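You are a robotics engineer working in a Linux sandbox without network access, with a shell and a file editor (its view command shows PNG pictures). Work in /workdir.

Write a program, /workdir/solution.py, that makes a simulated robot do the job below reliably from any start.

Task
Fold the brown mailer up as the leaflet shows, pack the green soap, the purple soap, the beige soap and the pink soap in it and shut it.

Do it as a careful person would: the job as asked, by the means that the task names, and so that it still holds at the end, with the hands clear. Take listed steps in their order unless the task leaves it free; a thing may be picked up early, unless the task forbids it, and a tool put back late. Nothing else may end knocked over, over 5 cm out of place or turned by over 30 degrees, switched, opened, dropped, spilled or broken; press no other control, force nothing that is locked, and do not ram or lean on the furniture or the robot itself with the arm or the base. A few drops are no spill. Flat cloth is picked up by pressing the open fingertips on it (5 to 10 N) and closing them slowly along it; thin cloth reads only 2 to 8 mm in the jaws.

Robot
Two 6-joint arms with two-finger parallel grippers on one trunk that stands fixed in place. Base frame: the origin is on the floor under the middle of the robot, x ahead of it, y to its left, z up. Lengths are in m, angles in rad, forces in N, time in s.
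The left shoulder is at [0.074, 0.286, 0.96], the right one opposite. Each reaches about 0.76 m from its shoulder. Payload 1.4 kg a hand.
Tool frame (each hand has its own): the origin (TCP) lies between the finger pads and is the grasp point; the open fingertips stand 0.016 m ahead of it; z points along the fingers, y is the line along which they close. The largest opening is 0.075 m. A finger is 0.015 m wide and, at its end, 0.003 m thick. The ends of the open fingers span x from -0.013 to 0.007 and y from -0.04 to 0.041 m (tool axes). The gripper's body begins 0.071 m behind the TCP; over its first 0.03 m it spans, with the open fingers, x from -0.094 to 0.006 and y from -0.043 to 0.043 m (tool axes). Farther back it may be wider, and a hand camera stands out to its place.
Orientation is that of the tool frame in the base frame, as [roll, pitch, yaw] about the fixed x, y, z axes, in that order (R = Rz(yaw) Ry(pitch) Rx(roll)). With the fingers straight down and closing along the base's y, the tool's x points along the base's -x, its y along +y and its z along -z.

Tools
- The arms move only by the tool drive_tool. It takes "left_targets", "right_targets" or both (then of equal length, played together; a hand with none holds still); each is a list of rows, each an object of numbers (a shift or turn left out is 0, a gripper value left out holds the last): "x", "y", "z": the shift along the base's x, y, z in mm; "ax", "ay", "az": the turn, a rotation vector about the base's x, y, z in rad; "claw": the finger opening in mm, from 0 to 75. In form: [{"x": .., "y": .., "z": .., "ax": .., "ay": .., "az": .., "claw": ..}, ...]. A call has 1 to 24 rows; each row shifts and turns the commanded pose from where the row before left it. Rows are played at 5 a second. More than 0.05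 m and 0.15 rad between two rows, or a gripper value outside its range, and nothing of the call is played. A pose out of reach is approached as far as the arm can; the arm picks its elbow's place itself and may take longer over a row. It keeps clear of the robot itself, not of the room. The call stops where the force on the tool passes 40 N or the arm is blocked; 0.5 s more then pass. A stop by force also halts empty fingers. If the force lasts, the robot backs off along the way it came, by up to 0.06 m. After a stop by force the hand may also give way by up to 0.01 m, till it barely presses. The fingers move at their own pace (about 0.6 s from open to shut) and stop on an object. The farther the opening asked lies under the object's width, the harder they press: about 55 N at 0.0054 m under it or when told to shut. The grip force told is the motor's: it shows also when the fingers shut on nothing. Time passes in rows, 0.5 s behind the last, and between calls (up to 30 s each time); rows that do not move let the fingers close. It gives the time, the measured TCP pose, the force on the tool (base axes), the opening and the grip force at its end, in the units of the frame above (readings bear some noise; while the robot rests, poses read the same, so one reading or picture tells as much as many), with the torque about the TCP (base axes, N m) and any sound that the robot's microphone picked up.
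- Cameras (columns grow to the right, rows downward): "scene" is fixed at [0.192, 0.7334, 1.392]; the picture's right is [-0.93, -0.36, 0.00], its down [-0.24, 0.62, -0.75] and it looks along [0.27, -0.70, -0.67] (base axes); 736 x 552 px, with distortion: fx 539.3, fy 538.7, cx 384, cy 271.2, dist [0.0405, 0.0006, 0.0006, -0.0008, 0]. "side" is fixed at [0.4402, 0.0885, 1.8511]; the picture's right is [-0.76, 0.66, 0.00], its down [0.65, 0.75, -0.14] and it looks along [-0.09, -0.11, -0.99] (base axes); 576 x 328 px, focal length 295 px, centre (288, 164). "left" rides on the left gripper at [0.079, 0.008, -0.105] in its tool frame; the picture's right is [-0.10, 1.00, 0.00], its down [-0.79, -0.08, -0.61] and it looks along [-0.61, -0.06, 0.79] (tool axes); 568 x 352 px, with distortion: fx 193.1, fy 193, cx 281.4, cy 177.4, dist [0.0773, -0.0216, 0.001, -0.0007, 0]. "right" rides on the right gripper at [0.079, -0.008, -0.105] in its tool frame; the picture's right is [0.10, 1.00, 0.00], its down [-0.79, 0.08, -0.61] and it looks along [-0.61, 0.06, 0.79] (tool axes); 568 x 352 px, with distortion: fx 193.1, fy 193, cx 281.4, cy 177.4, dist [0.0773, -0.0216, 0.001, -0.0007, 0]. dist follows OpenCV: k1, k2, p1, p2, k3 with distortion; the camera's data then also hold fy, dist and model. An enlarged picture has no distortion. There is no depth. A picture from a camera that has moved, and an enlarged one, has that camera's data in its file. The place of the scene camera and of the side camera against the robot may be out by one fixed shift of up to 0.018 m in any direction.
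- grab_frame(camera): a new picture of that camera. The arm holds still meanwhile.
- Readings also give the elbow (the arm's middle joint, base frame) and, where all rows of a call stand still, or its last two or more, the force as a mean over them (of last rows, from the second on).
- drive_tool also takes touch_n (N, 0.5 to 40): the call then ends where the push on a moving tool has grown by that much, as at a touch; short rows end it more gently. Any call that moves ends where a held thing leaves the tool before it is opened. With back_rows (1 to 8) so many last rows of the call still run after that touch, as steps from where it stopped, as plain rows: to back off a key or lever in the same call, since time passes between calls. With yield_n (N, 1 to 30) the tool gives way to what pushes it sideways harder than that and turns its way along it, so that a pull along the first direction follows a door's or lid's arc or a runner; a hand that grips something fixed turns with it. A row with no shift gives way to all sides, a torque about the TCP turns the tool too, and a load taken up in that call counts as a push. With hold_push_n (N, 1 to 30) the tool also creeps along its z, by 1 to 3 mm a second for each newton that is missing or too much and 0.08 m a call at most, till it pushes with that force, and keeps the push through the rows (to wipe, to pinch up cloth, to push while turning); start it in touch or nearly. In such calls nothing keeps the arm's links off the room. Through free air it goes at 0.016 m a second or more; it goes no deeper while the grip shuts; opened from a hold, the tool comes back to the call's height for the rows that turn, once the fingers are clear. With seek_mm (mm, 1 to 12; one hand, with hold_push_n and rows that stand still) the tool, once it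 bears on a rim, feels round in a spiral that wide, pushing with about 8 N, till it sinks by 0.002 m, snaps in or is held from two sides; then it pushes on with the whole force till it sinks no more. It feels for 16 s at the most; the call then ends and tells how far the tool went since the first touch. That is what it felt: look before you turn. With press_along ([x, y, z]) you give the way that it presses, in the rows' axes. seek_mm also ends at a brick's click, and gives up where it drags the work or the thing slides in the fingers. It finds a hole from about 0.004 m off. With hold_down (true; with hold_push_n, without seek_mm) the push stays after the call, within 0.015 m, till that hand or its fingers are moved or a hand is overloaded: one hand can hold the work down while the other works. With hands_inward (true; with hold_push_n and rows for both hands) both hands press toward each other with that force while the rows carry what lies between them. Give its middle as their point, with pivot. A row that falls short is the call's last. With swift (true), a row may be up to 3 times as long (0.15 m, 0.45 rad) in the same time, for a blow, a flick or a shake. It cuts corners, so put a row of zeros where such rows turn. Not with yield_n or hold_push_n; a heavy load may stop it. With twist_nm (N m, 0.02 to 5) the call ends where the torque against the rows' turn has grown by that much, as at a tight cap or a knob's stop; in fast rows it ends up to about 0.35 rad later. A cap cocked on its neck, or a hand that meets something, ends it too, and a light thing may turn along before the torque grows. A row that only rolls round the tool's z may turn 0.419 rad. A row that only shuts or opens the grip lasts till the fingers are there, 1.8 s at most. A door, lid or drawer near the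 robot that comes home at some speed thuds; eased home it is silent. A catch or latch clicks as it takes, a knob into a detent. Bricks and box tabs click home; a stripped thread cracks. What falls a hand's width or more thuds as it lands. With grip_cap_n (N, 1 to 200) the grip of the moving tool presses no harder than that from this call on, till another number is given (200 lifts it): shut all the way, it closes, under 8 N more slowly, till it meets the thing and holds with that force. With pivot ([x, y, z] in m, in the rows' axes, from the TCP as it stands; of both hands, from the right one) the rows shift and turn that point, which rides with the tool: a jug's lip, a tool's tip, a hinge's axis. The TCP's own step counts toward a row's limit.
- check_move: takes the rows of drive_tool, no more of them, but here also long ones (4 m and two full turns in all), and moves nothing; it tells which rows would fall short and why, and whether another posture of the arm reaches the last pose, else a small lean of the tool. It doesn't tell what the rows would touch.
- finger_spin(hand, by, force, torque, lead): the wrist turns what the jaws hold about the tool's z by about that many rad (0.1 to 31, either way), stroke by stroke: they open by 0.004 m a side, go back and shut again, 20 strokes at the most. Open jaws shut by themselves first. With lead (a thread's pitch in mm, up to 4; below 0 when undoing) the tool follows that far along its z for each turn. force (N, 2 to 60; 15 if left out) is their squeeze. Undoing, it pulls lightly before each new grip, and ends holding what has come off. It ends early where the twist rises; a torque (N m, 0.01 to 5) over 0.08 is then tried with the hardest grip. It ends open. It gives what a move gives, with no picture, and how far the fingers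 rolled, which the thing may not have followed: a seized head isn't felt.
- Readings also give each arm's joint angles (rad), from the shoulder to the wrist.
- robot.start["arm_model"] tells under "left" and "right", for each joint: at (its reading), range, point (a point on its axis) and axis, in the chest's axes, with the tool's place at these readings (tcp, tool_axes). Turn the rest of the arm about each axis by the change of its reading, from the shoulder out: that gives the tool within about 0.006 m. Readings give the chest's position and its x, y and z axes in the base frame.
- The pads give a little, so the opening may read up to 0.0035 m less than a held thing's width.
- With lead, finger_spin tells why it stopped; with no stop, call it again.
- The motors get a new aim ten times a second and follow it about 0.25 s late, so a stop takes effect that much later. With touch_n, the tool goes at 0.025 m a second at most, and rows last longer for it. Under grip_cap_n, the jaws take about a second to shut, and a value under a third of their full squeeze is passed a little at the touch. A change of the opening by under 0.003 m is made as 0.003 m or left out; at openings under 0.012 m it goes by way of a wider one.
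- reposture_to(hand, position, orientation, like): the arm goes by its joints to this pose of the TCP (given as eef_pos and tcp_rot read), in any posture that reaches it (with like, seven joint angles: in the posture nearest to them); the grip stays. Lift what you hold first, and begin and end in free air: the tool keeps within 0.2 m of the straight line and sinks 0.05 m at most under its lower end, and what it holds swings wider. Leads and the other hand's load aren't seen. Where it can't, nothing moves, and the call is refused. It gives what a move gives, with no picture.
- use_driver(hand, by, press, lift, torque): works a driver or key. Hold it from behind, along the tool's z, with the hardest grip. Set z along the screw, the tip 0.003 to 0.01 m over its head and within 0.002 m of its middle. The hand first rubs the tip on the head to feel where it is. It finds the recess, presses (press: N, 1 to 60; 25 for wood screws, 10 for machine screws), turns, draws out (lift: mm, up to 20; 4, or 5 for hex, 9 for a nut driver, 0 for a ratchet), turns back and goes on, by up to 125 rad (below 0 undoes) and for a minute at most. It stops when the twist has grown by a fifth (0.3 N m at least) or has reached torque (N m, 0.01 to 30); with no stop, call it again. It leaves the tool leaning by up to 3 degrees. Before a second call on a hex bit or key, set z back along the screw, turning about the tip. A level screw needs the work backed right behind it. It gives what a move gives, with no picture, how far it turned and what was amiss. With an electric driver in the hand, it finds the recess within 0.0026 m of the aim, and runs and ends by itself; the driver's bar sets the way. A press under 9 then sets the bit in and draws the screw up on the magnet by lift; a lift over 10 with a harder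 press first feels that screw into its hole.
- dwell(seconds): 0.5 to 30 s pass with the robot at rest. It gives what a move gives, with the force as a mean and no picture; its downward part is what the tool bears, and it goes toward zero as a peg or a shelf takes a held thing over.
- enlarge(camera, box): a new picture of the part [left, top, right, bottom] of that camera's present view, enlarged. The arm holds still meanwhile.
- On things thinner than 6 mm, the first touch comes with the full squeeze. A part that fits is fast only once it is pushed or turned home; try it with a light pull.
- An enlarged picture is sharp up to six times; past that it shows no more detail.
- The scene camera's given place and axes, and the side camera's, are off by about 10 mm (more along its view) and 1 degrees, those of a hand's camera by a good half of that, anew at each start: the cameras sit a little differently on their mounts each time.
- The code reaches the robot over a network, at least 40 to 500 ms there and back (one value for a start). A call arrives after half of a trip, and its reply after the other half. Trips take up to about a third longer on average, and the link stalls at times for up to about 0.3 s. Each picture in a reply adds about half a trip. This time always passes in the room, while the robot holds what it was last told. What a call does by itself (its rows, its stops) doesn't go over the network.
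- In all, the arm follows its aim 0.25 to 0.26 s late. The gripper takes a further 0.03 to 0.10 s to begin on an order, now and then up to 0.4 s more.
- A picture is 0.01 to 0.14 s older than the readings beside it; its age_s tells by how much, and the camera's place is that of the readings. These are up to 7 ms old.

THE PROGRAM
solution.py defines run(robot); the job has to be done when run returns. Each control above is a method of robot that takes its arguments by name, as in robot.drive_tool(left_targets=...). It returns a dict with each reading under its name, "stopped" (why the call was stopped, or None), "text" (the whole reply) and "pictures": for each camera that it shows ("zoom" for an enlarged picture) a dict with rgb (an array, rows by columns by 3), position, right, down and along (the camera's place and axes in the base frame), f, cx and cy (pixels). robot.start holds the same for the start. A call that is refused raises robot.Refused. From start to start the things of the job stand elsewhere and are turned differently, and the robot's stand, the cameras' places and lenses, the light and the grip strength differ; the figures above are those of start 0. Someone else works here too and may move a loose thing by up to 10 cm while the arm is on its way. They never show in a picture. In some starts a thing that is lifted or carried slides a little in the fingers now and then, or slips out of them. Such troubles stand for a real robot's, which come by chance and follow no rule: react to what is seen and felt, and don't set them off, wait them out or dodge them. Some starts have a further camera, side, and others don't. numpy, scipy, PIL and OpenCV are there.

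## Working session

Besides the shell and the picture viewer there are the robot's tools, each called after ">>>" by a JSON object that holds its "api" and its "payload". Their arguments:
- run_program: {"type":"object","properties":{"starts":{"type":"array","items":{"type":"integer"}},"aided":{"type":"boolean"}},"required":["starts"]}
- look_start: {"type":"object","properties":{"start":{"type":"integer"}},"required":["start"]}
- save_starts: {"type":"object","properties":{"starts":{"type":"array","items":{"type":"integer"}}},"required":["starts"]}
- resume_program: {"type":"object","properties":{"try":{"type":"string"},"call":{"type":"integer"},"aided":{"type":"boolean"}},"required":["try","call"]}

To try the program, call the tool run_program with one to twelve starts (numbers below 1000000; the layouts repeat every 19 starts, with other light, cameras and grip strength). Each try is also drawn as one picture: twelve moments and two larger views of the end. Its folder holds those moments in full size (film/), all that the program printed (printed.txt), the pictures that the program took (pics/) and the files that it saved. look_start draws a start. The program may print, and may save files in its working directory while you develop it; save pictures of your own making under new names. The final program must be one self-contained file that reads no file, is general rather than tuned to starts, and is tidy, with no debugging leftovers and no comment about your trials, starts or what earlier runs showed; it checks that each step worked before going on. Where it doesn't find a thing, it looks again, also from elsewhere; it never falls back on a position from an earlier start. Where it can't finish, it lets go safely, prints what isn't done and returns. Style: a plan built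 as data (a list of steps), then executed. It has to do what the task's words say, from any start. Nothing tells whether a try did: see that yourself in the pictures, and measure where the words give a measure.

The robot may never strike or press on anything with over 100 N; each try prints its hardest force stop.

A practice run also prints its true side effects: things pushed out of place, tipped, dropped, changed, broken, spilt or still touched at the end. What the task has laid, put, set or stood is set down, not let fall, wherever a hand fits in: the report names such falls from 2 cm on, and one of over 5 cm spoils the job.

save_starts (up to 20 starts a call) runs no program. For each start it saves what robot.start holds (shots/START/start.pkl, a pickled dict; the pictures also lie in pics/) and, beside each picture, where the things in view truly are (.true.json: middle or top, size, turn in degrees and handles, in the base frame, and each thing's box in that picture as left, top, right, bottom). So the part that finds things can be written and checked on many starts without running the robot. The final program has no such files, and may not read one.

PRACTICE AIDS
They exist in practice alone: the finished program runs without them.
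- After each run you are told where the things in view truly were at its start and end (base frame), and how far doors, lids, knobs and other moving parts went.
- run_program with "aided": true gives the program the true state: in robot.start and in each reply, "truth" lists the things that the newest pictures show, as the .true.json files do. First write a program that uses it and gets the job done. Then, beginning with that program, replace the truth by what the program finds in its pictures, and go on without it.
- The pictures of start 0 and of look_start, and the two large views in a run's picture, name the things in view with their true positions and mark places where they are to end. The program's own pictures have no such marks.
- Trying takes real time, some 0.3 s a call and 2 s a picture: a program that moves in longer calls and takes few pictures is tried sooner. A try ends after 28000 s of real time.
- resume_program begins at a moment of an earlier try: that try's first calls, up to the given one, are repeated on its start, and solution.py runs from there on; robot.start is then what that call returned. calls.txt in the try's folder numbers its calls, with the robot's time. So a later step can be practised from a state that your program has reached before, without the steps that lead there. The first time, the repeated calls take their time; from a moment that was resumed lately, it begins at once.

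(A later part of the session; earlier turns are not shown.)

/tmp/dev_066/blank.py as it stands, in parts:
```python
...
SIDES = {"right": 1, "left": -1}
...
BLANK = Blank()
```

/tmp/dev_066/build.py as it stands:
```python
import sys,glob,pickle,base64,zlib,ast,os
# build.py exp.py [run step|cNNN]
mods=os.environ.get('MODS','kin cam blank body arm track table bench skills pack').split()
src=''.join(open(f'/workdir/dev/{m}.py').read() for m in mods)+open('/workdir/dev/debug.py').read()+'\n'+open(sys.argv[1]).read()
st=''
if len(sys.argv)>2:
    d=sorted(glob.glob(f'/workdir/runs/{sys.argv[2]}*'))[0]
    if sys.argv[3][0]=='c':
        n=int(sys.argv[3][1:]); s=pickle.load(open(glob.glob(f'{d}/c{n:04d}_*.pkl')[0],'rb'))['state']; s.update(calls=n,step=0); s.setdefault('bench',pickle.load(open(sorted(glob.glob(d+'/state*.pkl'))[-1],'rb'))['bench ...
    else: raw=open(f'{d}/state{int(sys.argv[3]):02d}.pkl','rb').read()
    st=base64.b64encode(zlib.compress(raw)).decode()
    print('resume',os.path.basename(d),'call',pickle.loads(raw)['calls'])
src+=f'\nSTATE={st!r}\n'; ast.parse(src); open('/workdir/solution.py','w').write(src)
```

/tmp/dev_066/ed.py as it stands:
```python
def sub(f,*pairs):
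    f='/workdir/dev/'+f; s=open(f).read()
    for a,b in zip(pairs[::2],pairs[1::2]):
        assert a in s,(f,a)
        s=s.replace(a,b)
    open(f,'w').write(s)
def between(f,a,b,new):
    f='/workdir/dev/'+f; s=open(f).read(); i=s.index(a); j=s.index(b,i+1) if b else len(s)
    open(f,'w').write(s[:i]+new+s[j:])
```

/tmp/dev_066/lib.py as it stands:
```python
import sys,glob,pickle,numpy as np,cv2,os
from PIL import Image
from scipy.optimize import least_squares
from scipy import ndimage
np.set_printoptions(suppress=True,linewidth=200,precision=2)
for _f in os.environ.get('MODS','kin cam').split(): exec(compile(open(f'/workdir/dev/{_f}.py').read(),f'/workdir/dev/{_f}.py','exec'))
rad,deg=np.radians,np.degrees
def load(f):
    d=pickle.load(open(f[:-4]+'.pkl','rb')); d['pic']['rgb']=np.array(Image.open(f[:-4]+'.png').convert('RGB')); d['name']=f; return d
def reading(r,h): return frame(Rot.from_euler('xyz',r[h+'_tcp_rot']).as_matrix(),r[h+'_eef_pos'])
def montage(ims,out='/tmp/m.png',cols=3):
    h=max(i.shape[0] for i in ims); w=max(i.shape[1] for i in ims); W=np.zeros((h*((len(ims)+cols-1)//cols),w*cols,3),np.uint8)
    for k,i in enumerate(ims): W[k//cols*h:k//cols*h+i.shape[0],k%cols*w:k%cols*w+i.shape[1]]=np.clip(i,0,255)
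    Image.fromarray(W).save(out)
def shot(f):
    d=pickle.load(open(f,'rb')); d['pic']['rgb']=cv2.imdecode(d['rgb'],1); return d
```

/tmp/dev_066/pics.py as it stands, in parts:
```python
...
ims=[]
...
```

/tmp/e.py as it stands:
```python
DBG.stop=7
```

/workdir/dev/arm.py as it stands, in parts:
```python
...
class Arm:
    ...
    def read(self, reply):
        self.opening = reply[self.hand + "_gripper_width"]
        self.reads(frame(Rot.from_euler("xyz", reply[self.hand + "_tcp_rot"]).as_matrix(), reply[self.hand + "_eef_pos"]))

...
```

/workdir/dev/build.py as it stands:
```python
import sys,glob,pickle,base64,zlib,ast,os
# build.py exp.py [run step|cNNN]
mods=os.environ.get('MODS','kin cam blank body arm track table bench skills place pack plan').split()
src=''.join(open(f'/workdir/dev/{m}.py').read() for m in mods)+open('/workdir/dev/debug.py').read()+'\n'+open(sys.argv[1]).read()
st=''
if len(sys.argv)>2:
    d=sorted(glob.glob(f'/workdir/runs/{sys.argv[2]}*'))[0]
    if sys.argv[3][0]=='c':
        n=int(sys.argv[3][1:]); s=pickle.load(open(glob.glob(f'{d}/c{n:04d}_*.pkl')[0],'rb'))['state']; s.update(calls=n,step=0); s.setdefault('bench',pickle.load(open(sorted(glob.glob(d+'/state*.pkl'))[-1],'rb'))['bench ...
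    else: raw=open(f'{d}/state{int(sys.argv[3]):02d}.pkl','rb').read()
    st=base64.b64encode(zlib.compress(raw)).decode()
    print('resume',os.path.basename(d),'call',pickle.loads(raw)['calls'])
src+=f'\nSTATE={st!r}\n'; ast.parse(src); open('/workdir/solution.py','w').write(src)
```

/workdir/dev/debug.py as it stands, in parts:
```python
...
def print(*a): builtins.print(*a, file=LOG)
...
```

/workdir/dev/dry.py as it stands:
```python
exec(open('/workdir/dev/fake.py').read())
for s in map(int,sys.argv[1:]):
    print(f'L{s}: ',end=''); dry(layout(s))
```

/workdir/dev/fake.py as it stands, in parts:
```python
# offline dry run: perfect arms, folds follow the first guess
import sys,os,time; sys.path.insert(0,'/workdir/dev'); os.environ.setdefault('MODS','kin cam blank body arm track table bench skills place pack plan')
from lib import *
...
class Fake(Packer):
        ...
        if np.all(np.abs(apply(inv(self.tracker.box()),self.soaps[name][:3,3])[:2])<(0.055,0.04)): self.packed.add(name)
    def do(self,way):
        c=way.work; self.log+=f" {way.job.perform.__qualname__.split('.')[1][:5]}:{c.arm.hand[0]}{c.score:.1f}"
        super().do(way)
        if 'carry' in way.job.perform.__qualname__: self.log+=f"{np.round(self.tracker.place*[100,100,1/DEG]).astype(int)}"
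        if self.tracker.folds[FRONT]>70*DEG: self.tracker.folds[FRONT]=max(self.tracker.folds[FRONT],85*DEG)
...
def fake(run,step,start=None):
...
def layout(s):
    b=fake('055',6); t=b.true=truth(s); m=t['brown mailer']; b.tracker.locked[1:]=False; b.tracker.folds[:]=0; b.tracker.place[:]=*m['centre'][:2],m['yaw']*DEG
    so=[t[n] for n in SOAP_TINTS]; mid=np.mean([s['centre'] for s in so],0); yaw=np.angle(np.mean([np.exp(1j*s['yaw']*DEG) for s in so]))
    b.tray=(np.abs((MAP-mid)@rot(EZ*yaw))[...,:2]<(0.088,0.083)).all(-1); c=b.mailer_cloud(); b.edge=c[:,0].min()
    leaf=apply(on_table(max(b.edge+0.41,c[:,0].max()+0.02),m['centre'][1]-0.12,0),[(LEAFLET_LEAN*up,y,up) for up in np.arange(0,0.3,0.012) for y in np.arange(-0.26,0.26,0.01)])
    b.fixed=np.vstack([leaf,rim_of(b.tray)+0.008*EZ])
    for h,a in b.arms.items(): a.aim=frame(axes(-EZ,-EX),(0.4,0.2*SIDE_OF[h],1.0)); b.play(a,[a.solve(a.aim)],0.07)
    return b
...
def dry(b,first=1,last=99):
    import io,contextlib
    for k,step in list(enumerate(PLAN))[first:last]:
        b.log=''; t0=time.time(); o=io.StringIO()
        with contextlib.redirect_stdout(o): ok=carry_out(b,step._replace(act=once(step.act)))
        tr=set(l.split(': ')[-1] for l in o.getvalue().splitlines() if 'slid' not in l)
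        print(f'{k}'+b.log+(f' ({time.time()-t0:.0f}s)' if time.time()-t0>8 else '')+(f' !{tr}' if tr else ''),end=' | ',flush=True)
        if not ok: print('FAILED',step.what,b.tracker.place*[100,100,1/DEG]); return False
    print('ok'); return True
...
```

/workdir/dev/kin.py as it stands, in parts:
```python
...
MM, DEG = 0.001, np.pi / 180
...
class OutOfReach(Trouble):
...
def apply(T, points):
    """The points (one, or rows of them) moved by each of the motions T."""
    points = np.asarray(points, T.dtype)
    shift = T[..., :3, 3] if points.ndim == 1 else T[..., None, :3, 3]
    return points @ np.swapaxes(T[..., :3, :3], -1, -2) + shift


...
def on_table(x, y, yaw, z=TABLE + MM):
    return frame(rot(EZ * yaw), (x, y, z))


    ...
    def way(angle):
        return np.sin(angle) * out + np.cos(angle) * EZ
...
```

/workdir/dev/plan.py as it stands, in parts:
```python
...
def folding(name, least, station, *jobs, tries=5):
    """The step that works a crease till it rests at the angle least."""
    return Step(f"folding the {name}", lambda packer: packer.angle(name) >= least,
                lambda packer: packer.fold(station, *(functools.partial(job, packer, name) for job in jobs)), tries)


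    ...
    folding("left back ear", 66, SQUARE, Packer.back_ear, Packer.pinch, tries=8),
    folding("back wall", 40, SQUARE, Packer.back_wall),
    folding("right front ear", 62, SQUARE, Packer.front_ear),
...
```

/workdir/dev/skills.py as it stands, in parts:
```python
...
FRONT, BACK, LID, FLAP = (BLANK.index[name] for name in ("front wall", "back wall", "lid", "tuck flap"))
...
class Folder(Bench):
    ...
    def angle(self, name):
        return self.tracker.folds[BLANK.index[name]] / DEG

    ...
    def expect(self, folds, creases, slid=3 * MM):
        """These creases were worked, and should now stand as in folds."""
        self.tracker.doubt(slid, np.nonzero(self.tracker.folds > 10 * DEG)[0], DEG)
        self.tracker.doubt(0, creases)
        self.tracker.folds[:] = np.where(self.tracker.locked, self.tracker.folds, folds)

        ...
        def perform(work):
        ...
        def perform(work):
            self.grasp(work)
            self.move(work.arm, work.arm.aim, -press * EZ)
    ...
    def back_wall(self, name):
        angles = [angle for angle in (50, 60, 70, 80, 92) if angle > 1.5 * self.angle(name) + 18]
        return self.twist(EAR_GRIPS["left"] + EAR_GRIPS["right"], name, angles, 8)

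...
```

View /tmp/m.png

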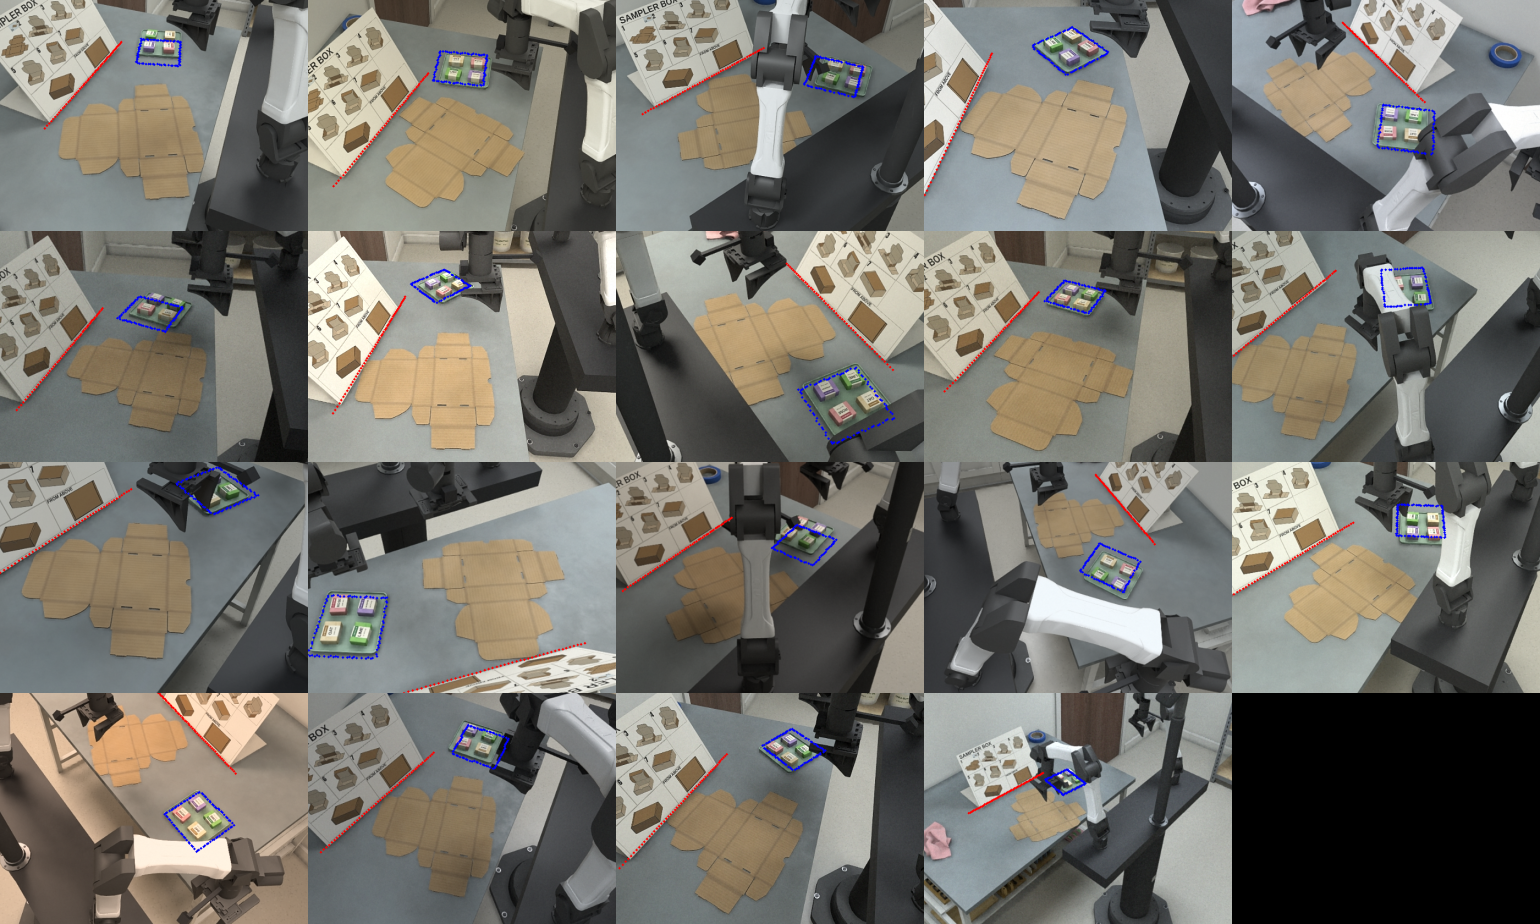

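```bash
cd /workdir; python3 - <<'E'
import sys; sys.path.insert(0,'dev')
from ed import *
between('fake.py',"    leaf=apply(on_table(max","    b.fixed=np.vstack([leaf","    leaf=pickle.load(open('/workdir/dev/leaflets.pkl','rb'))[s]\n")
sub('fake.py',"    def do(self,way):","""    def expect(self,folds,creases,slid=0):
        folds=folds.copy(); wings=[BLANK.index[s+' wing'] for s in SIDES]
        for c in creases:
            if c in wings+[FLAP,LID] and self.tracker.folds[c]+0.1<folds[c]<80*DEG: folds[c]*=1.15
            if c==BACK and self.tracker.folds[c]+0.1<folds[c]<60*DEG: folds[c]-=5*DEG
        super().expect(folds,creases,slid)
    def do(self,way):""")
sub('skills.py',"        angles = [angle for angle in (50, 60, 70, 80, 92) if angle > 1.5 * self.angle(name) + 18]\n","        angles = (74, 83, 92) if self.angle(name) > 12 else (50, 62, 74, 83, 92)\n")
sub('plan.py','folding("back wall", 40,','folding("back wall", 27,')
E
cat > dev/dryall.sh <<'E'
#!/bin/bash
cd /workdir; export OMP_NUM_THREADS=1 OPENBLAS_NUM_THREADS=1; rm -f /tmp/dry_*.txt
echo "$@" | tr ' ' '\n' | xargs -P2 -I{} sh -c 'timeout 900 python3 dev/dry.py {} > /tmp/dry_{}.txt 2>&1'
for s in "$@"; do cat /tmp/dry_$s.txt; done
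E
chmod +x dev/dryall.sh
python3 - <<'E'
import sys; sys.path.insert(0,'/workdir/dev')
from ed import *
sub('fake.py','''self.log+=f" {way.job.perform.__qualname__.split('.')[1][:5]}:{c.arm.hand[0]}{c.score:.1f}"''','''nm=way.job.perform.__qualname__.split('.')[1]; self.log+=nm[0].upper() if c.arm.hand=='left' else nm[0]''',
'''self.log+=f"{np.round(self.tracker.place*[100,100,1/DEG]).astype(int)}"''','''self.log+='(%d,%d,%d)'%tuple(np.round(self.tracker.place*[100,100,1/DEG]))''',"end=' | '","end=' '","time.time()-t0>8","time.time()-t0>20")
E
time dev/dryall.sh 11 0 1 2 7 13
```

```text
L11: 1PB 2 3c(39,5,-99)Pb 4PB 5tT 6b 7B 8b 9r 10B 11R 12c(41,7,-49)t 13t 14t 15t 16C(41,5,-89)b 17B 18T 19C(41,7,-39)S 20S 21t ok
L0: 1Pb 2 3C(36,8,-84)Pb 4PB 5Tt 6b 7B 8b 9c(40,4,-94)r 10B 11R 12C(42,8,-44)t 13t 14t 15t 16C(42,4,-84)b 17B 18T 19C(42,8,-34)S 20S 21t ok
L1: 1Pb 2 3C(38,6,-59)Pb 4PB 5TC(38,6,-79)T 6b 7B 8b 9C(42,6,-79)r 10C(42,6,-99)B 11R 12cC(42,8,-49)t !{'no free way for the right hand'} 13t 14t 15t 16C(42,6,-89)b 17B 18T 19C(42,8,-39)S 20S 21t ok
L2: 1PB 2 3Pb 4PB 5TC(38,6,-94)T 6b 7B 8b 9r 10B 11R 12cC(42,8,-44)t !{'no free way for the right hand'} 13t 14t 15t 16C(42,6,-84)b 17B 18T 19C(42,8,-34)S 20S 21t ok
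L7: 1Pb 2C(31,26,-83)PC(33,26,-53)b 3 4PB 5TT 6C(33,22,-113)b 7B 8b 9C(39,20,-93)r 10B 11R 12C(45,16,-43)t 13t 14T 15T 16C(43,16,-93)b 17B 18T 19S 20C(45,14,-23)S 21t ok
L13: 1Pb 2C(44,21,-86)Pb 3 4PC(46,15,-6)B 5T 6C(44,19,-96)b 7B 8b 9C(44,15,-76)r 10B 11R 12t 13t 14tC(46,11,-56)t 15tt 16b 17C(44,11,-86)B 18T 19S 20C(46,11,-56)S 21t ok
real	4m1.331s
user	7m38.423s
sys	0m13.081s
```

```bash
cd /workdir; (nohup dev/dryall.sh 3 4 5 6 8 9 10 12 14 15 16 17 18 > /tmp/dryall.txt 2>&1 &); echo "DBG.stop=99" > /tmp/e.py; python3 dev/build.py /tmp/e.py
```

```text
(no output)
```

>>> {"api": "run_program", "payload": {"starts": [0,13,7], "aided": true}}

```text
start 0: the program ran to its end; ended at 49 s after 48 calls; force stops 0; side effects: none; picture: runs/068_start0/film.png
truly, at the start (base frame, m): brown mailer middle [0.339, 0.204, 0.741], turned -64.0 degrees; green soap middle [0.52, -0.24, 0.754], turned 100.0 degrees; brown mailer inside top [0.342, 0.206, 0.742], turned -64.0 degrees; purple soap middle [0.5, -0.164, 0.754], turned 103.0 degrees; beige soap middle [0.45, -0.258, 0.754], turned 106.0 degrees; pink soap middle [0.43, -0.182, 0.754], turned 109.0 degrees; brown mailer right front ear middle [0.314, 0.071, 0.741], turned to -0.0 degrees (shut 90.0, open 0.0); brown mailer front wall middle [0.265, 0.168, 0.741], turned to 0.0 degrees (shut 90.0, open 0.0); brown mailer right outer wall middle [0.388, 0.102, 0.741], turned to -0.0 degrees (shut 90.0, open 0.0); brown mailer right wall top middle [0.401, 0.076, 0.741], turned to 0.0 degrees (shut 90.0, open 0.0); brown mailer right inner wall middle [0.414, 0.05, 0.741], turned to 0.0 degrees (shut 90.0, open 0.0); brown mailer left front ear middle [0.218, 0.266, 0.741], turned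 to -0.0 degrees (shut 90.0, open 0.0); brown mailer right back ear middle [0.459, 0.142, 0.741], turned to 0.0 degrees (shut 90.0, open 0.0); brown mailer back wall middle [0.413, 0.24, 0.741], turned to -0.0 degrees (shut 90.0, open 0.0); brown mailer left outer wall middle [0.289, 0.306, 0.741], turned to -0.0 degrees (shut 90.0, open 0.0); brown mailer left wall top middle [0.276, 0.332, 0.741], turned to 0.0 degrees (shut 90.0, open 0.0)
truly, at the end (base frame, m): brown mailer middle [0.339, 0.204, 0.741], turned -64.0 degrees; green soap middle [0.52, -0.24, 0.754], turned 100.0 degrees; brown mailer inside top [0.342, 0.206, 0.742], turned -64.0 degrees; purple soap middle [0.5, -0.164, 0.754], turned 103.0 degrees; beige soap middle [0.45, -0.258, 0.754], turned 106.0 degrees; pink soap middle [0.43, -0.182, 0.754], turned 109.0 degrees; brown mailer left inner wall middle [0.264, 0.358, 0.741], turned to 0.0 degrees (shut 90.0, open 0.0); brown mailer left wall top middle [0.276, 0.332, 0.741], turned to 0.0 degrees (shut 90.0, open 0.0); brown mailer left back ear middle [0.364, 0.337, 0.741], turned to 0.0 degrees (shut 90.0, open 0.0); brown mailer left outer wall middle [0.289, 0.306, 0.741], turned to -0.0 degrees (shut 90.0, open 0.0); brown mailer left lid wing middle [0.445, 0.363, 0.741], turned to 0.0 degrees (shut 90.0, open 0.0); brown mailer left front ear middle [0.218, 0.266, 0.741], turned to -0.0 degrees (shut 90.0, open 0.0); brown mailer back wall middle [0.413, 0.24, 0.741], turned to -0.0 degrees (shut 90.0, open 0.0); brown mailer lid middle [0.486, 0.276, 0.741], turned to -0.0 degrees (shut 90.0, open 0.0); brown mailer front wall middle [0.265, 0.168, 0.741], turned to 0.0 degrees (shut 90.0, open 0.0); brown mailer tuck flap middle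 [0.556, 0.31, 0.741], turned to -0.0 degrees (shut 90.0, open 0.0)
truly, parts that move: brown mailer right front ear turns from 90 (shut) to 0 (open) degrees: -0 at the start, -0 to -0 on the way, -0 at the end; brown mailer front wall turns from 90 (shut) to 0 (open) degrees: 0 at the start, 0 to 0 on the way, 0 at the end; brown mailer right outer wall turns from 90 (shut) to 0 (open) degrees: -0 at the start, -0 to -0 on the way, -0 at the end; brown mailer right wall top turns from 90 (shut) to 0 (open) degrees: 0 at the start, 0 to 0 on the way, 0 at the end; brown mailer right inner wall turns from 90 (shut) to 0 (open) degrees: 0 at the start, 0 to 0 on the way, 0 at the end; brown mailer left front ear turns from 90 (shut) to 0 (open) degrees: -0 at the start, -0 to -0 on the way, -0 at the end; brown mailer right back ear turns from 90 (shut) to 0 (open) degrees: 0 at the start, 0 to 0 on the way, 0 at the end; brown mailer back wall turns from 90 (shut) to 0 (open) degrees: -0 at the start, -0 to -0 on the way, -0 at the end
FAIL t49 real45  0!!

start 13: the program ran to its end; ended at 817 s after 417 calls; force stops 0; side effects: none; picture: runs/068_start13/film.png
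truly, at the start (base frame, m): brown mailer middle [0.482, 0.269, 0.741], turned -96.0 degrees; green soap middle [0.527, -0.05, 0.754], turned -55.0 degrees; brown mailer inside top [0.486, 0.268, 0.742], turned -96.0 degrees; purple soap middle [0.577, -0.11, 0.754], turned -52.0 degrees; beige soap middle [0.583, -0.004, 0.754], turned -49.0 degrees; pink soap middle [0.633, -0.064, 0.754], turned -46.0 degrees; brown mailer right front ear middle [0.39, 0.169, 0.741], turned to -0.0 degrees (shut 90.0, open 0.0); brown mailer front wall middle [0.401, 0.278, 0.741], turned to 0.0 degrees (shut 90.0, open 0.0); brown mailer right outer wall middle [0.47, 0.156, 0.741], turned to -0.0 degrees (shut 90.0, open 0.0); brown mailer right wall top middle [0.467, 0.127, 0.741], turned to 0.0 degrees (shut 90.0, open 0.0); brown mailer right inner wall middle [0.463, 0.098, 0.741], turned to 0.0 degrees (shut 90.0, open 0.0); brown mailer left front ear middle [0.414, 0.386, 0.741], turned to -0.0 degrees (shut 90.0, open 0.0); brown mailer right back ear middle [0.551, 0.151, 0.741], turned to 0.0 degrees (shut 90.0, open 0.0); brown mailer back wall middle [0.564, 0.259, 0.741], turned to -0.0 degrees (shut 90.0, open 0.0); brown mailer left outer wall middle [0.495, 0.381, 0.741], turned to -0.0 degrees (shut 90.0, open 0.0); brown mailer left wall top middle [0.498, 0.41, 0.741], turned to 0.0 degrees (shut 90.0, open 0.0)
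truly, at the end (base frame, m): brown mailer middle [0.433, 0.27, 0.741], turned -97.0 degrees; green soap middle [0.527, -0.05, 0.754], turned -55.0 degrees; brown mailer inside top [0.437, 0.27, 0.742], turned -97.0 degrees; purple soap middle [0.577, -0.11, 0.754], turned -52.0 degrees; beige soap middle [0.583, -0.004, 0.754], turned -49.0 degrees; pink soap middle [0.633, -0.064, 0.754], turned -46.0 degrees; brown mailer left outer wall middle [0.447, 0.383, 0.741], turned to 0.0 degrees (shut 90.0, open 0.0); brown mailer left wall top middle [0.451, 0.412, 0.741], turned to 0.0 degrees (shut 90.0, open 0.0); brown mailer left back ear middle [0.527, 0.368, 0.741], turned to 0.0 degrees (shut 90.0, open 0.0); brown mailer left inner wall middle [0.454, 0.44, 0.741], turned to 0.0 degrees (shut 90.0, open 0.0); brown mailer left front ear middle [0.374, 0.387, 0.76], turned to -0.0 degrees (shut 90.0, open 0.0); brown mailer front wall middle [0.36, 0.28, 0.761], turned to 48.0 degrees (shut 90.0, open 0.0); brown mailer right front ear middle [0.347, 0.172, 0.76], turned to -0.0 degrees (shut 90.0, open 0.0); brown mailer right outer wall middle [0.418, 0.158, 0.741], turned to 0.0 degrees (shut 90.0, open 0.0); brown mailer right back ear middle [0.5, 0.154, 0.75], turned to 20.8 degrees (shut 90.0, open 0.0); brown mailer right wall top middle [0.415, 0.129, 0.741], turned to 0.1 degrees (shut 90.0, open 0.0)
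truly, parts that move: brown mailer right front ear turns from 90 (shut) to 0 (open) degrees: -0 at the start, -0 to -0 on the way, -0 at the end; brown mailer front wall turns from 90 (shut) to 0 (open) degrees: 0 at the start, 0 to 84.2 on the way, 48 at the end; brown mailer right outer wall turns from 90 (shut) to 0 (open) degrees: -0 at the start, -0 to 0.1 on the way, 0 at the end; brown mailer right wall top turns from 90 (shut) to 0 (open) degrees: 0 at the start, 0 to 0.1 on the way, 0.1 at the end; brown mailer right inner wall turns from 90 (shut) to 0 (open) degrees: 0 at the start, 0 to 0 on the way, -0 at the end; brown mailer left front ear turns from 90 (shut) to 0 (open) degrees: -0 at the start, -0 to -0 on the way, -0 at the end; brown mailer right back ear turns from 90 (shut) to 0 (open) degrees: 0 at the start, 0 to 49.2 on the way, 20.8 at the end; brown mailer back wall turns from 90 (shut) to 0 (open) degrees: -0 at the start, -0.3 to -0 on the way, -0 at the end
FAIL t817 real1069  0 1ppppbbbbbb!b!b CRASH TypeError: unsupported operand type(s) for +: 'int' and 'list'

start 7: the program ran to its end; ended at 65 s after 70 calls; force stops 0; side effects: none; picture: runs/068_start7/film.png
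truly, at the start (base frame, m): brown mailer middle [0.286, 0.258, 0.741], turned -103.0 degrees; green soap middle [0.457, -0.007, 0.754], turned 168.0 degrees; brown mailer inside top [0.289, 0.257, 0.742], turned -103.0 degrees; purple soap middle [0.38, 0.003, 0.754], turned 171.0 degrees; beige soap middle [0.448, -0.079, 0.754], turned 174.0 degrees; pink soap middle [0.371, -0.069, 0.754], turned 177.0 degrees; brown mailer back wall middle [0.366, 0.24, 0.741], turned to -0.0 degrees (shut 90.0, open 0.0); brown mailer front wall middle [0.205, 0.277, 0.741], turned to 0.0 degrees (shut 90.0, open 0.0); brown mailer left outer wall middle [0.311, 0.369, 0.741], turned to -0.0 degrees (shut 90.0, open 0.0); brown mailer right outer wall middle [0.26, 0.147, 0.741], turned to -0.0 degrees (shut 90.0, open 0.0); brown mailer left back ear middle [0.389, 0.346, 0.741], turned to 0.0 degrees (shut 90.0, open 0.0); brown mailer right back ear middle [0.34, 0.134, 0.741], turned to 0.0 degrees (shut 90.0, open 0.0); brown mailer left wall top middle [0.317, 0.397, 0.741], turned to 0.0 degrees (shut 90.0, open 0.0); brown mailer left front ear middle [0.231, 0.382, 0.741], turned to -0.0 degrees (shut 90.0, open 0.0); brown mailer right front ear middle [0.182, 0.17, 0.741], turned to -0.0 degrees (shut 90.0, open 0.0); brown mailer right wall top middle [0.254, 0.119, 0.741], turned to 0.0 degrees (shut 90.0, open 0.0)
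truly, at the end (base frame, m): brown mailer middle [0.286, 0.258, 0.741], turned -103.0 degrees; green soap middle [0.457, -0.007, 0.754], turned 168.0 degrees; brown mailer inside top [0.289, 0.257, 0.742], turned -103.0 degrees; purple soap middle [0.38, 0.003, 0.754], turned 171.0 degrees; beige soap middle [0.448, -0.079, 0.754], turned 174.0 degrees; pink soap middle [0.371, -0.069, 0.754], turned 177.0 degrees; brown mailer left front ear middle [0.231, 0.382, 0.741], turned to -0.0 degrees (shut 90.0, open 0.0); brown mailer front wall middle [0.205, 0.277, 0.741], turned to 0.0 degrees (shut 90.0, open 0.0); brown mailer left outer wall middle [0.311, 0.369, 0.741], turned to -0.0 degrees (shut 90.0, open 0.0); brown mailer left wall top middle [0.317, 0.397, 0.741], turned to 0.0 degrees (shut 90.0, open 0.0); brown mailer left inner wall middle [0.324, 0.425, 0.741], turned to 0.0 degrees (shut 90.0, open 0.0); brown mailer left back ear middle [0.389, 0.346, 0.741], turned to 0.0 degrees (shut 90.0, open 0.0); brown mailer right front ear middle [0.182, 0.17, 0.741], turned to -0.0 degrees (shut 90.0, open 0.0); brown mailer back wall middle [0.366, 0.24, 0.741], turned to -0.0 degrees (shut 90.0, open 0.0); brown mailer right outer wall middle [0.26, 0.147, 0.741], turned to -0.0 degrees (shut 90.0, open 0.0); brown mailer right wall top middle [0.254, 0.119, 0.741], turned to 0.0 degrees (shut 90.0, open 0.0)
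truly, parts that move: brown mailer back wall turns from 90 (shut) to 0 (open) degrees: -0 at the start, -0 to -0 on the way, -0 at the end; brown mailer front wall turns from 90 (shut) to 0 (open) degrees: 0 at the start, 0 to 0 on the way, 0 at the end; brown mailer left outer wall turns from 90 (shut) to 0 (open) degrees: -0 at the start, -0 to -0 on the way, -0 at the end; brown mailer right outer wall turns from 90 (shut) to 0 (open) degrees: -0 at the start, -0 to -0 on the way, -0 at the end; brown mailer left back ear turns from 90 (shut) to 0 (open) degrees: 0 at the start, 0 to 0 on the way, 0 at the end; brown mailer right back ear turns from 90 (shut) to 0 (open) degrees: 0 at the start, 0 to 0 on the way, 0 at the end; brown mailer left wall top turns from 90 (shut) to 0 (open) degrees: 0 at the start, 0 to 0 on the way, 0 at the end; brown mailer left front ear turns from 90 (shut) to 0 (open) degrees: -0 at the start, -0 to -0 on the way, -0 at the end
FAIL t65 real57  0 1p!
```

```bash
cd /workdir; cat /tmp/dryall.txt; for s in 0 7 13; do echo "--- $s"; cut -c1-190 runs/068_start$s/log.txt | head -90; done
```

```text
L3: 1Pb 2 3C(42,18,-92)PC(42,18,-72)b 4PB 5TT 6b 7B 8C(40,18,-112)b 9r 10B 11R 12c(42,14,-52)t 13t 14t 15t 16b 17C(42,14,-82)B 18T 19S 20C(42,14,-52)S 21t ok
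L4: 1PPb 2C(32,18,-74)b 3 4PB 5TT 6C(34,12,-104)b 7B 8b 9c(38,10,-94)r 10B 11R 12c(42,8,-44)t 13t 14t 15t 16C(40,6,-74)b 17B 18T 19C(42,8,-34)S 20S 21t ok
L5: 1Pb 2 3Pb 4PB 5C(42,14,-116)tt 6b 7B 8b 9C(42,12,-96)r 10B 11R 12c(44,8,-46)t 13t 14t 15t 16b 17bbbbb (26s) !{'no free way for the right hand'} FAILED folding the left wing [ 43.7   7.9 -46. ]
L6: Traceback (most recent call last):
  File "/workdir/dev/dry.py", line 3, in <module>
    print(f'L{s}: ',end=''); dry(layout(s))
                             ~~~^^^^^^^^^^^
  File "<string>", line 68, in dry
  File "/workdir/dev/plan.py", line 70, in carry_out
    step.act(packer)
    ~~~~~~~~^^^^^^^^
  File "<string>", line 60, in f
  File "/workdir/dev/plan.py", line 25, in raise_handle
    packer.fold(None, *(functools.partial(job, packer, name) for job, name in jobs))
    ~~~~~~~~~~~^^^^^^^^^^^^^^^^^^^^^^^^^^^^^^^^^^^^^^^^^^^^^^^^^^^^^^^^^^^^^^^^^^^^^
  File "/workdir/dev/place.py", line 135, in fold
    self.work(station, *jobs)
    ~~~~~~~~~^^^^^^^^^^^^^^^^
  File "/workdir/dev/place.py", line 130, in work
    self.carry(places)
    ~~~~~~~~~~^^^^^^^^
  File "/workdir/dev/place.py", line 118, in carry
    for hold in [self.grip(self.handles(), 3)] * bool(self.handles()) + [self.press(BASE_PRESSES[:3], 9)]:
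                 ~~~~~~~~~^^^^^^^^^^^^^^^^^^^
  File "/workdir/dev/skills.py", line 157, in grip
    return Job([self.gripping(grip, [self.tracker.folds], press) for grip in grips], perform, grips[0].creases)
                                                                                              ~~~~~^^^
IndexError: list index out of range
L8: 1Pb 2 3C(42,7,-97)Pb 4PB 5c(38,5,-87)TT 6b 7B 8b 9r 10B 11R 12C(42,7,-47)t 13t 14t 15tt 16C(42,5,-87)b 17B 18T 19C(42,7,-37)S 20S 21t ok
L9: 1Pb 2 3C(39,9,-99)Pb 4PB 5tT 6b 7B 8b 9r 10B 11R 12c(43,7,-49)t 13t 14t 15t 16C(41,5,-89)b 17B 18T 19C(43,7,-39)S 20S 21t ok
L10: 1Pb 2 3C(39,12,-106)Pb 4PB 5tT 6b 7B 8b 9c(41,10,-86)r 10B 11R 12C(43,8,-46)t 13t 14t 15t 16C(41,6,-86)b 17B 18T 19C(43,8,-36)S 20S 21t ok
L12: 1PBBBBBBBBBBB (43s) !{'no free way for the left hand'} FAILED raising a panel to hold the blank by [  33.1    7.9 -112. ]
L14: 1Pb 2 3C(34,11,-42)Pb 4PB 5TC(34,23,-72)T 6b 7B 8b 9 !{'again', "the hands can't get at it"} FAILED rolling the right wall in [ 34.2  22.8 -72. ]
L15: 1Pbbbbbbbbbbb (99s) !{'no free way for the right hand'} FAILED raising a panel to hold the blank by [  48.7   25.7 -115. ]
L16: 1Pb 2 3Pb 4PB 5T 6b 7B 8b 9C(41,5,-85)r 10B 11R 12C(41,9,-45)t 13t 14t 15t 16C(41,5,-85)b 17B 18T 19C(41,9,-35)S 20S 21t ok
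L17: 1PPb 2C(43,10,-113)B 3 4PB 5tt 6b 7B 8b 9c(41,6,-93)r 10B 11R 12t 13t 14t 15t 16b 17B 18T 19C(45,8,-43)S 20S 21t ok
L18: 1PPb 2C(42,24,-108)C(36,14,-78)b 3 4PB 5TT 6b 7B 8b 9C(40,14,-78)r 10C(40,6,-88)B 11R 12C(40,10,-48)t 13t 14tt 15C(40,14,-48)tt 16C(40,6,-88)b 17B 18T 19C(40,10,-38)S 20S 21t ok
--- 0
== 0 s0 c0 t0 real0 cpu1 finding the mailer
  c20 survey 0.19 d0.0 M(339,204,0,-64,0)
   !! c21 left hand out of reach, approached as far as the arm can: row 2 (row 2: joint 4 at its end (1 is at the shoulder); short by 0.008 m and 0.0 rad)
finding the mailer: the arm fell short
== 0 s1 c23 t23 real21 cpu2 finding the mailer
  c43 survey 0.19 d0.0
   !! c44 left hand out of reach, approached as far as the arm can: row 2 (row 2: joint 4 at its end (1 is at the shoulder); short by 0.005 m and 0.0 rad)
finding the mailer: the arm fell short
== 0 s2 c46 end
--- 7
== 0 s0 c0 t0 real0 cpu1 finding the mailer
  c20 survey 0.99 d27.8 M(286,258,0,-103,0)
== 1 s1 c24 t24 real24 cpu2 raising a panel to hold the blank by
  c24 pinch at[ 294  258 -102] l s1.3 z[  3   0 -10] x[10  0  3] 
  c26 look l 0.92 d4.0
   !! c29 left hand out of reach, approached as far as the arm can: row 2 (row 2: the arm would meet the robot's body; short by 0.007 m and 0.0 rad)
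raising a panel to hold the blank by: the arm fell short
   !! c32 left hand out of reach, approached as far as the arm can: row 1 (row 1: the arm would meet the robot's body; short by 0.005 m and 0.017 rad)
raising a panel to hold the blank by: the arm fell short
   !! c35 left hand out of reach, approached as far as the arm can: row 1 (row 1: the arm would meet the robot's body; short by 0.004 m and 0.017 rad)
raising a panel to hold the blank by: the arm fell short
   !! c38 left hand out of reach, approached as far as the arm can: row 1 (row 1: the arm would meet the robot's body; short by 0.004 m and 0.017 rad)
raising a panel to hold the blank by: the arm fell short
   !! c41 left hand out of reach, approached as far as the arm can: row 1 (row 1: the arm would meet the robot's body; short by 0.004 m and 0.017 rad)
raising a panel to hold the blank by: the arm fell short
   !! c44 left hand out of reach, approached as far as the arm can: row 1 (row 1: the arm would meet the robot's body; short by 0.004 m and 0.017 rad)
raising a panel to hold the blank by: the arm fell short
   !! c47 left hand out of reach, approached as far as the arm can: row 1 (row 1: the arm would meet the robot's body; short by 0.005 m and 0.017 rad)
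raising a panel to hold the blank by: the arm fell short
   !! c50 left hand out of reach, approached as far as the arm can: row 1 (row 1: the arm would meet the robot's body; short by 0.004 m and 0.017 rad)
raising a panel to hold the blank by: the arm fell short
   !! c53 left hand out of reach, approached as far as the arm can: row 1 (row 1: the arm would meet the robot's body; short by 0.005 m and 0.017 rad)
raising a panel to hold the blank by: the arm fell short
   !! c56 left hand out of reach, approached as far as the arm can: row 1 (row 1: the arm would meet the robot's body; short by 0.005 m and 0.017 rad)
raising a panel to hold the blank by: the arm fell short
   !! c59 left hand out of reach, approached as far as the arm can: row 1 (row 1: the arm would meet the robot's body; short by 0.005 m and 0.017 rad)
raising a panel to hold the blank by: the arm fell short
   !! c62 left hand out of reach, approached as far as the arm can: row 1 (row 1: the arm would meet the robot's body; short by 0.005 m and 0.017 rad)
raising a panel to hold the blank by: the arm fell short
== 1 s2 c64 end
   !! c65 left hand out of reach, approached as far as the arm can: row 1 (row 1: the arm would meet the robot's body; short by 0.005 m and 0.017 rad)
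   !! c68 left hand out of reach, approached as far as the arm can: row 1 (row 1: the arm would meet the robot's body; short by 0.005 m and 0.017 rad)
--- 13
== 0 s0 c0 t0 real0 cpu1 finding the mailer
  c20 survey 0.98 d33.4 M(482,269,0,-96,0)
== 1 s1 c24 t26 real24 cpu2 raising a panel to hold the blank by
  c24 pinch at[481 266 -97] l s2.7 z[  0   3 -10] x[  0 -10  -3] 
  c26 look l 0.96 d1.5
  c35 . up tip[95.5 76.3 18.8] w56.2 g4 F[ -2   0 -16] rbe=0(49) M(482,266,0,-96,0)
  c41 survey 0.97 d6.4 rbe=20
== 1 s2 c41 t62 real67 cpu5 raising a panel to hold the blank by
  c41 pinch at[475 268 -97] l s0.5 z[ -3   0 -10] x[-10   0   3] 
  c46 look l 0.92 d3.3
  c56 . up tip[-54.8 -64.9  13.6] w51.1 g0 F[  0  -1 -20] fw=-2(3)
  c64 survey 0.97 d3.2
== 1 s3 c64 t117 real125 cpu7 raising a panel to hold the blank by
  c64 pinch at[474 267 -96] l s0.5 z[ -3   0 -10] x[-10   0   3] 
  c69 look l 0.95 d2.7 fw=1(3)
  c78 . up tip[-56.4 -68.8  13.7] w50.3 g0 F[  0   0 -20] fw=1(15)
  c86 survey 0.98 d1.8 fw=12(15)
== 1 s4 c86 t171 real186 cpu9 raising a panel to hold the blank by
  c86 pinch at[475 266 -96] l s0.5 z[ -3   0 -10] x[-10   0   3] 
  c91 look l 0.96 d2.5
  c101 . up tip[-55.9 -71.4  14.1] w52.6 g4 F[  1  -1 -20] fw=12(58)
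  c109 survey 0.98 d2.2 fw=24(26)
== 1 s5 c109 t226 real246 cpu11 raising a panel to hold the blank by
  c109 bend at[474 267 -96] r s3.3 z[-5  5 -7] x[ 8  5 -3] | hold l s2.2 z[  1   2 -10] x[-5 -8 -3]
  c113 look l 0.87 d2.3
  c121 look r 0.84 d4.8
  c128 . set miss[ 0.6 -2.4 -2.6] tip[  56.4 -102.     3.3] w0.0 g42 F[ 1 -1  3]
  c144 . bent miss[-13.4   2.7 -19.1] holder[ 0.4 -0.2 -0. ] tip[ 52.3 -37.1   6.8] w0.0 g42 F[-1  0  0] fw=25(48)
  c154 survey 0.98 d2.8 fw=42(42)
== 1 s6 c154 t310 real360 cpu15 raising a panel to hold the blank by
  c154 bend at[475 267 -96] r s3.5 z[-8  3 -5] x[4 9 0] | hold l s3.1 z[  0   0 -10] x[  0 -10   0]
  c158 look l 0.93 d1.5
  c166 look r 0.91 d4.5
  c173 . set miss[3.1 1.5 5.1] tip[-28.5 -95.1  23.9] w0.0 g40 F[-1  0  0] fw=42(45)
  c186 . bent miss[-16.8  -1.5 -22.3] holder[ 0.2  0.2 -0. ] tip[-23.9 -41.4   4. ] w0.0 g41 F[-6  3 -3] fw=42(20)
  c196 survey 0.97 d3.4 fw=35(36)
== 1 s7 c196 t391 real489 cpu20 raising a panel to hold the blank by
  c196 bend at[474 267 -96] r s3.5 z[-5  5 -7] x[ 8  5 -3] | hold l s2.3 z[  1   2 -10] x[-5 -8 -3]
  c200 look l 0.92 d1.5
  c207 look r 0.84 d5.2
  c213 . set miss[ 1.4 -0.6  0.2] tip[ 54.2 -97.6  15.2] w0.0 g40 F[0 0 1]
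  c226 . bent miss[ -5.4 -10.9 -21.5] holder[ 0.  -0.1  0. ] tip[ 65.2 -28.    4.1] w0.0 g40 F[-1 -2  1] fw=36(49)
  c236 survey 0.98 d3.4 fw=40(40)
== 1 s8 c236 t470 real602 cpu25 raising a panel to hold the blank by
  c236 bend at[473 267 -96] r s3.5 z[-8  3 -5] x[4 9 0] | hold l s3.1 z[  0   0 -10] x[  0 -10   0]
  c240 look l 0.92 d1.7
  c248 look r 0.94 d3.8
  c255 . set miss[ 1.8 -0.9  0.8] tip[-26.3 -98.3  18.3] w0.0 g42 F[-3  1  0]
  c268 . bent miss[-11.2  -5.6 -23.8] holder[ 0.3 -0.   0. ] tip[-20.5 -35.7   2.8] w0.0 g43 F[-3  0 -2] fw=40(18)
  c278 survey 0.97 d2.3 fw=34(35)
== 1 s9 c278 t550 real731 cpu29 raising a panel to hold the blank by
  c278 bend at[473 267 -96] r s3.5 z[-5  5 -7] x[ 8  5 -3] | hold l s2.3 z[  1   2 -10] x[-5 -8 -3]
  c282 look l 0.94 d1.8
  c290 look r 0.85 d5.1
  c297 . set miss[ 0.8 -2.4 -1.7] tip[ 56.2 -98.2  12.8] w0.0 g42 F[ 2 -2  4]
  c310 . bent miss[ -7.   -5.2 -21.6] holder[ 0.3 -0.1 -0. ] tip[ 59.4 -29.3   4.5] w0.0 g42 F[ 0 -2  2] fw=35(48)
  c320 survey 0.98 d3.7 fw=39(40)
== 1 s10 c320 t633 real837 cpu34 raising a panel to hold the blank by
  c320 bend at[473 267 -96] r s3.5 z[-8  3 -5] x[4 9 0] | hold l s3.1 z[  0   0 -10] x[  0 -10   0]
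  c324 look l 0.94 d1.5
  c331 look r 0.93 d2.6
  c338 . set miss[0.6 0.4 0.8] tip[-26.8 -99.3  17.8] w0.0 g38 F[ 0  0 -1]
   !! c347 stopped: stopped in row 3 (right hand): the arm was blocked (hand on something outside); the commanded pose is now the 
    [('l', array([490.3, 304. , 743.6]), [-0.4, -0.4, 3.4]), ('r', array([430.6, 289.3, 754.8]), [-0.4, 0.1, 0.8])]
raising a panel to hold the blank by: stopped in row 3 (right hand): the arm was blocked (hand on something outside); the commanded pose is now the measured one
  c359 survey 0.92 d49.1 fw=38(34) M(432,271,0,-97,0)
== 1 s11 c359 t701 real936 cpu38 raising a panel to hold the blank by
  c359 bend at[425 270 -97] r s2.6 z[-7  3 -7] x[4 9 0] | hold l s3.1 z[  2  -1 -10] x[ 8 -5  3]
  c363 look l 0.91 d1.9
raising a panel to hold the blank by: no free way for the right hand
  c376 survey 0.97 d2.3 fw=35(34)
== 1 s12 c376 t741 real979 cpu46 raising a panel to hold the blank by
  c376 bend at[424 270 -97] r s3.1 z[-5  2 -8] x[ 8  4 -4] | hold l s1.8 z[  2  -2 -10] x[ 7 -7  3]
  c380 look l 0.95 d1.2
  c387 look r 0.86 d3.2
  c394 . set miss[-1.8 -4.1 -5.4] tip[  58.2 -104.7    9.3] w0.0 g43 F[ 2 -1  2]
  c407 . bent miss[ -0.1  -6.3 -14.7] holder[ 0.5 -0.2 -0. ] tip[ 60.6 -22.8  11.4] w0.0 g42 F[-1 -1  2] fw=35(50)
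  c417 survey 0.97 d2.8 fw=49(48)
Traceback (most recent call last):
  File "solution.py", line 2163, in run
    print(f'== {k + ok} s{DBG.states} c{DBG.calls} end'); save_state(b, k + ok)
                ~~^~~~
TypeError: unsupported operand type(s) for +: 'int' and 'list'
```

```bash
cd /workdir; cat dev/pics.py dev/redo.py; ls runs/068_start0/*.pkl | tr '\n' ' '; cat > /tmp/a.py <<'E'
exec(open('/workdir/dev/fake.py').read())
fs=sorted(glob.glob('runs/068_start0/c00*.pkl')); ims=[]
for f in [f for f in fs if 19<=int(f.split('/')[-1][1:5])<=20]+fs[2:3]+fs[5:6]:
    d=shot(f); ims.append(d['pic']['rgb']); print(f)
montage(ims,cols=2)
E
python3 /tmp/a.py
```

```text
import sys,os; sys.path.insert(0,'/workdir/dev')
from lib import *
ims=[]
for c in map(int,sys.argv[2:]):
    d=pickle.load(open(glob.glob(f'/workdir/runs/{sys.argv[1]}*/c{c:04d}_*.pkl')[0],'rb')); im=cv2.imdecode(d['rgb'],1); cv2.putText(im,str(c),(4,14),0,0.5,(255,255,0)); ims.append(im)
montage(ims,cols=int(os.environ.get('C',3)))
import sys,os,time,copy; sys.path.insert(0,'/workdir/dev'); os.environ['MODS']='kin cam blank body arm track table'
from lib import *
np.set_printoptions(precision=1)
def redo(run,c,swung):
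    arms={h:Arm.__new__(Arm) for h in HANDS}; fs=[glob.glob(f'runs/{run}/c{k:04d}_*.pkl')[0] for k in (c-1,c)]; S=[]
    for f in fs:
        d=shot(f)
        for h in HANDS: arms[h].__dict__.update(copy.deepcopy(d['state']['arms'][h]))
        S.append(Sight(arms[d['hand']],View(d['pic']),arms[OTHER[d['hand']]]))
    tr=Tracker.__new__(Tracker); tr.arms=arms; tr.__dict__.update(copy.deepcopy(d['state']['tracker'])); tr.adopt(tr.state)
    m=[x for x in d['truth'] if x['name']=='brown mailer'][0]; p0=tr.place*[1e3,1e3,1/DEG]; t0=time.time(); ok=tr.update(S,swung)
    print(c,p0,ok,f'{tr.share:.2f}',tr.place*[1e3,1e3,1/DEG],m['centre'][:2],m['yaw'],np.round(tr.folds/DEG).astype(int),f'{time.time()-t0:.1f}s')
if __name__=='__main__':
    for c in (39,73): redo('067_start13',c,[])
    redo('067_start13',832,[1])
runs/068_start0/c0005_left.pkl runs/068_start0/c0007_left.pkl runs/068_start0/c0009_left.pkl runs/068_start0/c0012_right.pkl runs/068_start0/c0014_right.pkl runs/068_start0/c0016_right.pkl runs/068_start0/c0019_left.pkl runs/068_start0/c0020_right.pkl runs/068_start0/c0028_left.pkl runs/068_start0/c0030_left.pkl runs/068_start0/c0032_left.pkl runs/068_start0/c0035_right.pkl runs/068_start0/c0037_right.pkl runs/068_start0/c0039_right.pkl runs/068_start0/c0042_left.pkl runs/068_start0/c0043_right.pkl runs/068_start0/g0020.pkl runs/068_start0/g0043.pkl runs/068_start0/state00.pkl runs/068_start0/state01.pkl runs/068_start0/state02.pkl runs/068_start0/c0019_left.pkl
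runs/068_start0/c0020_right.pkl
runs/068_start0/c0009_left.pkl
runs/068_start0/c0016_right.pkl
```

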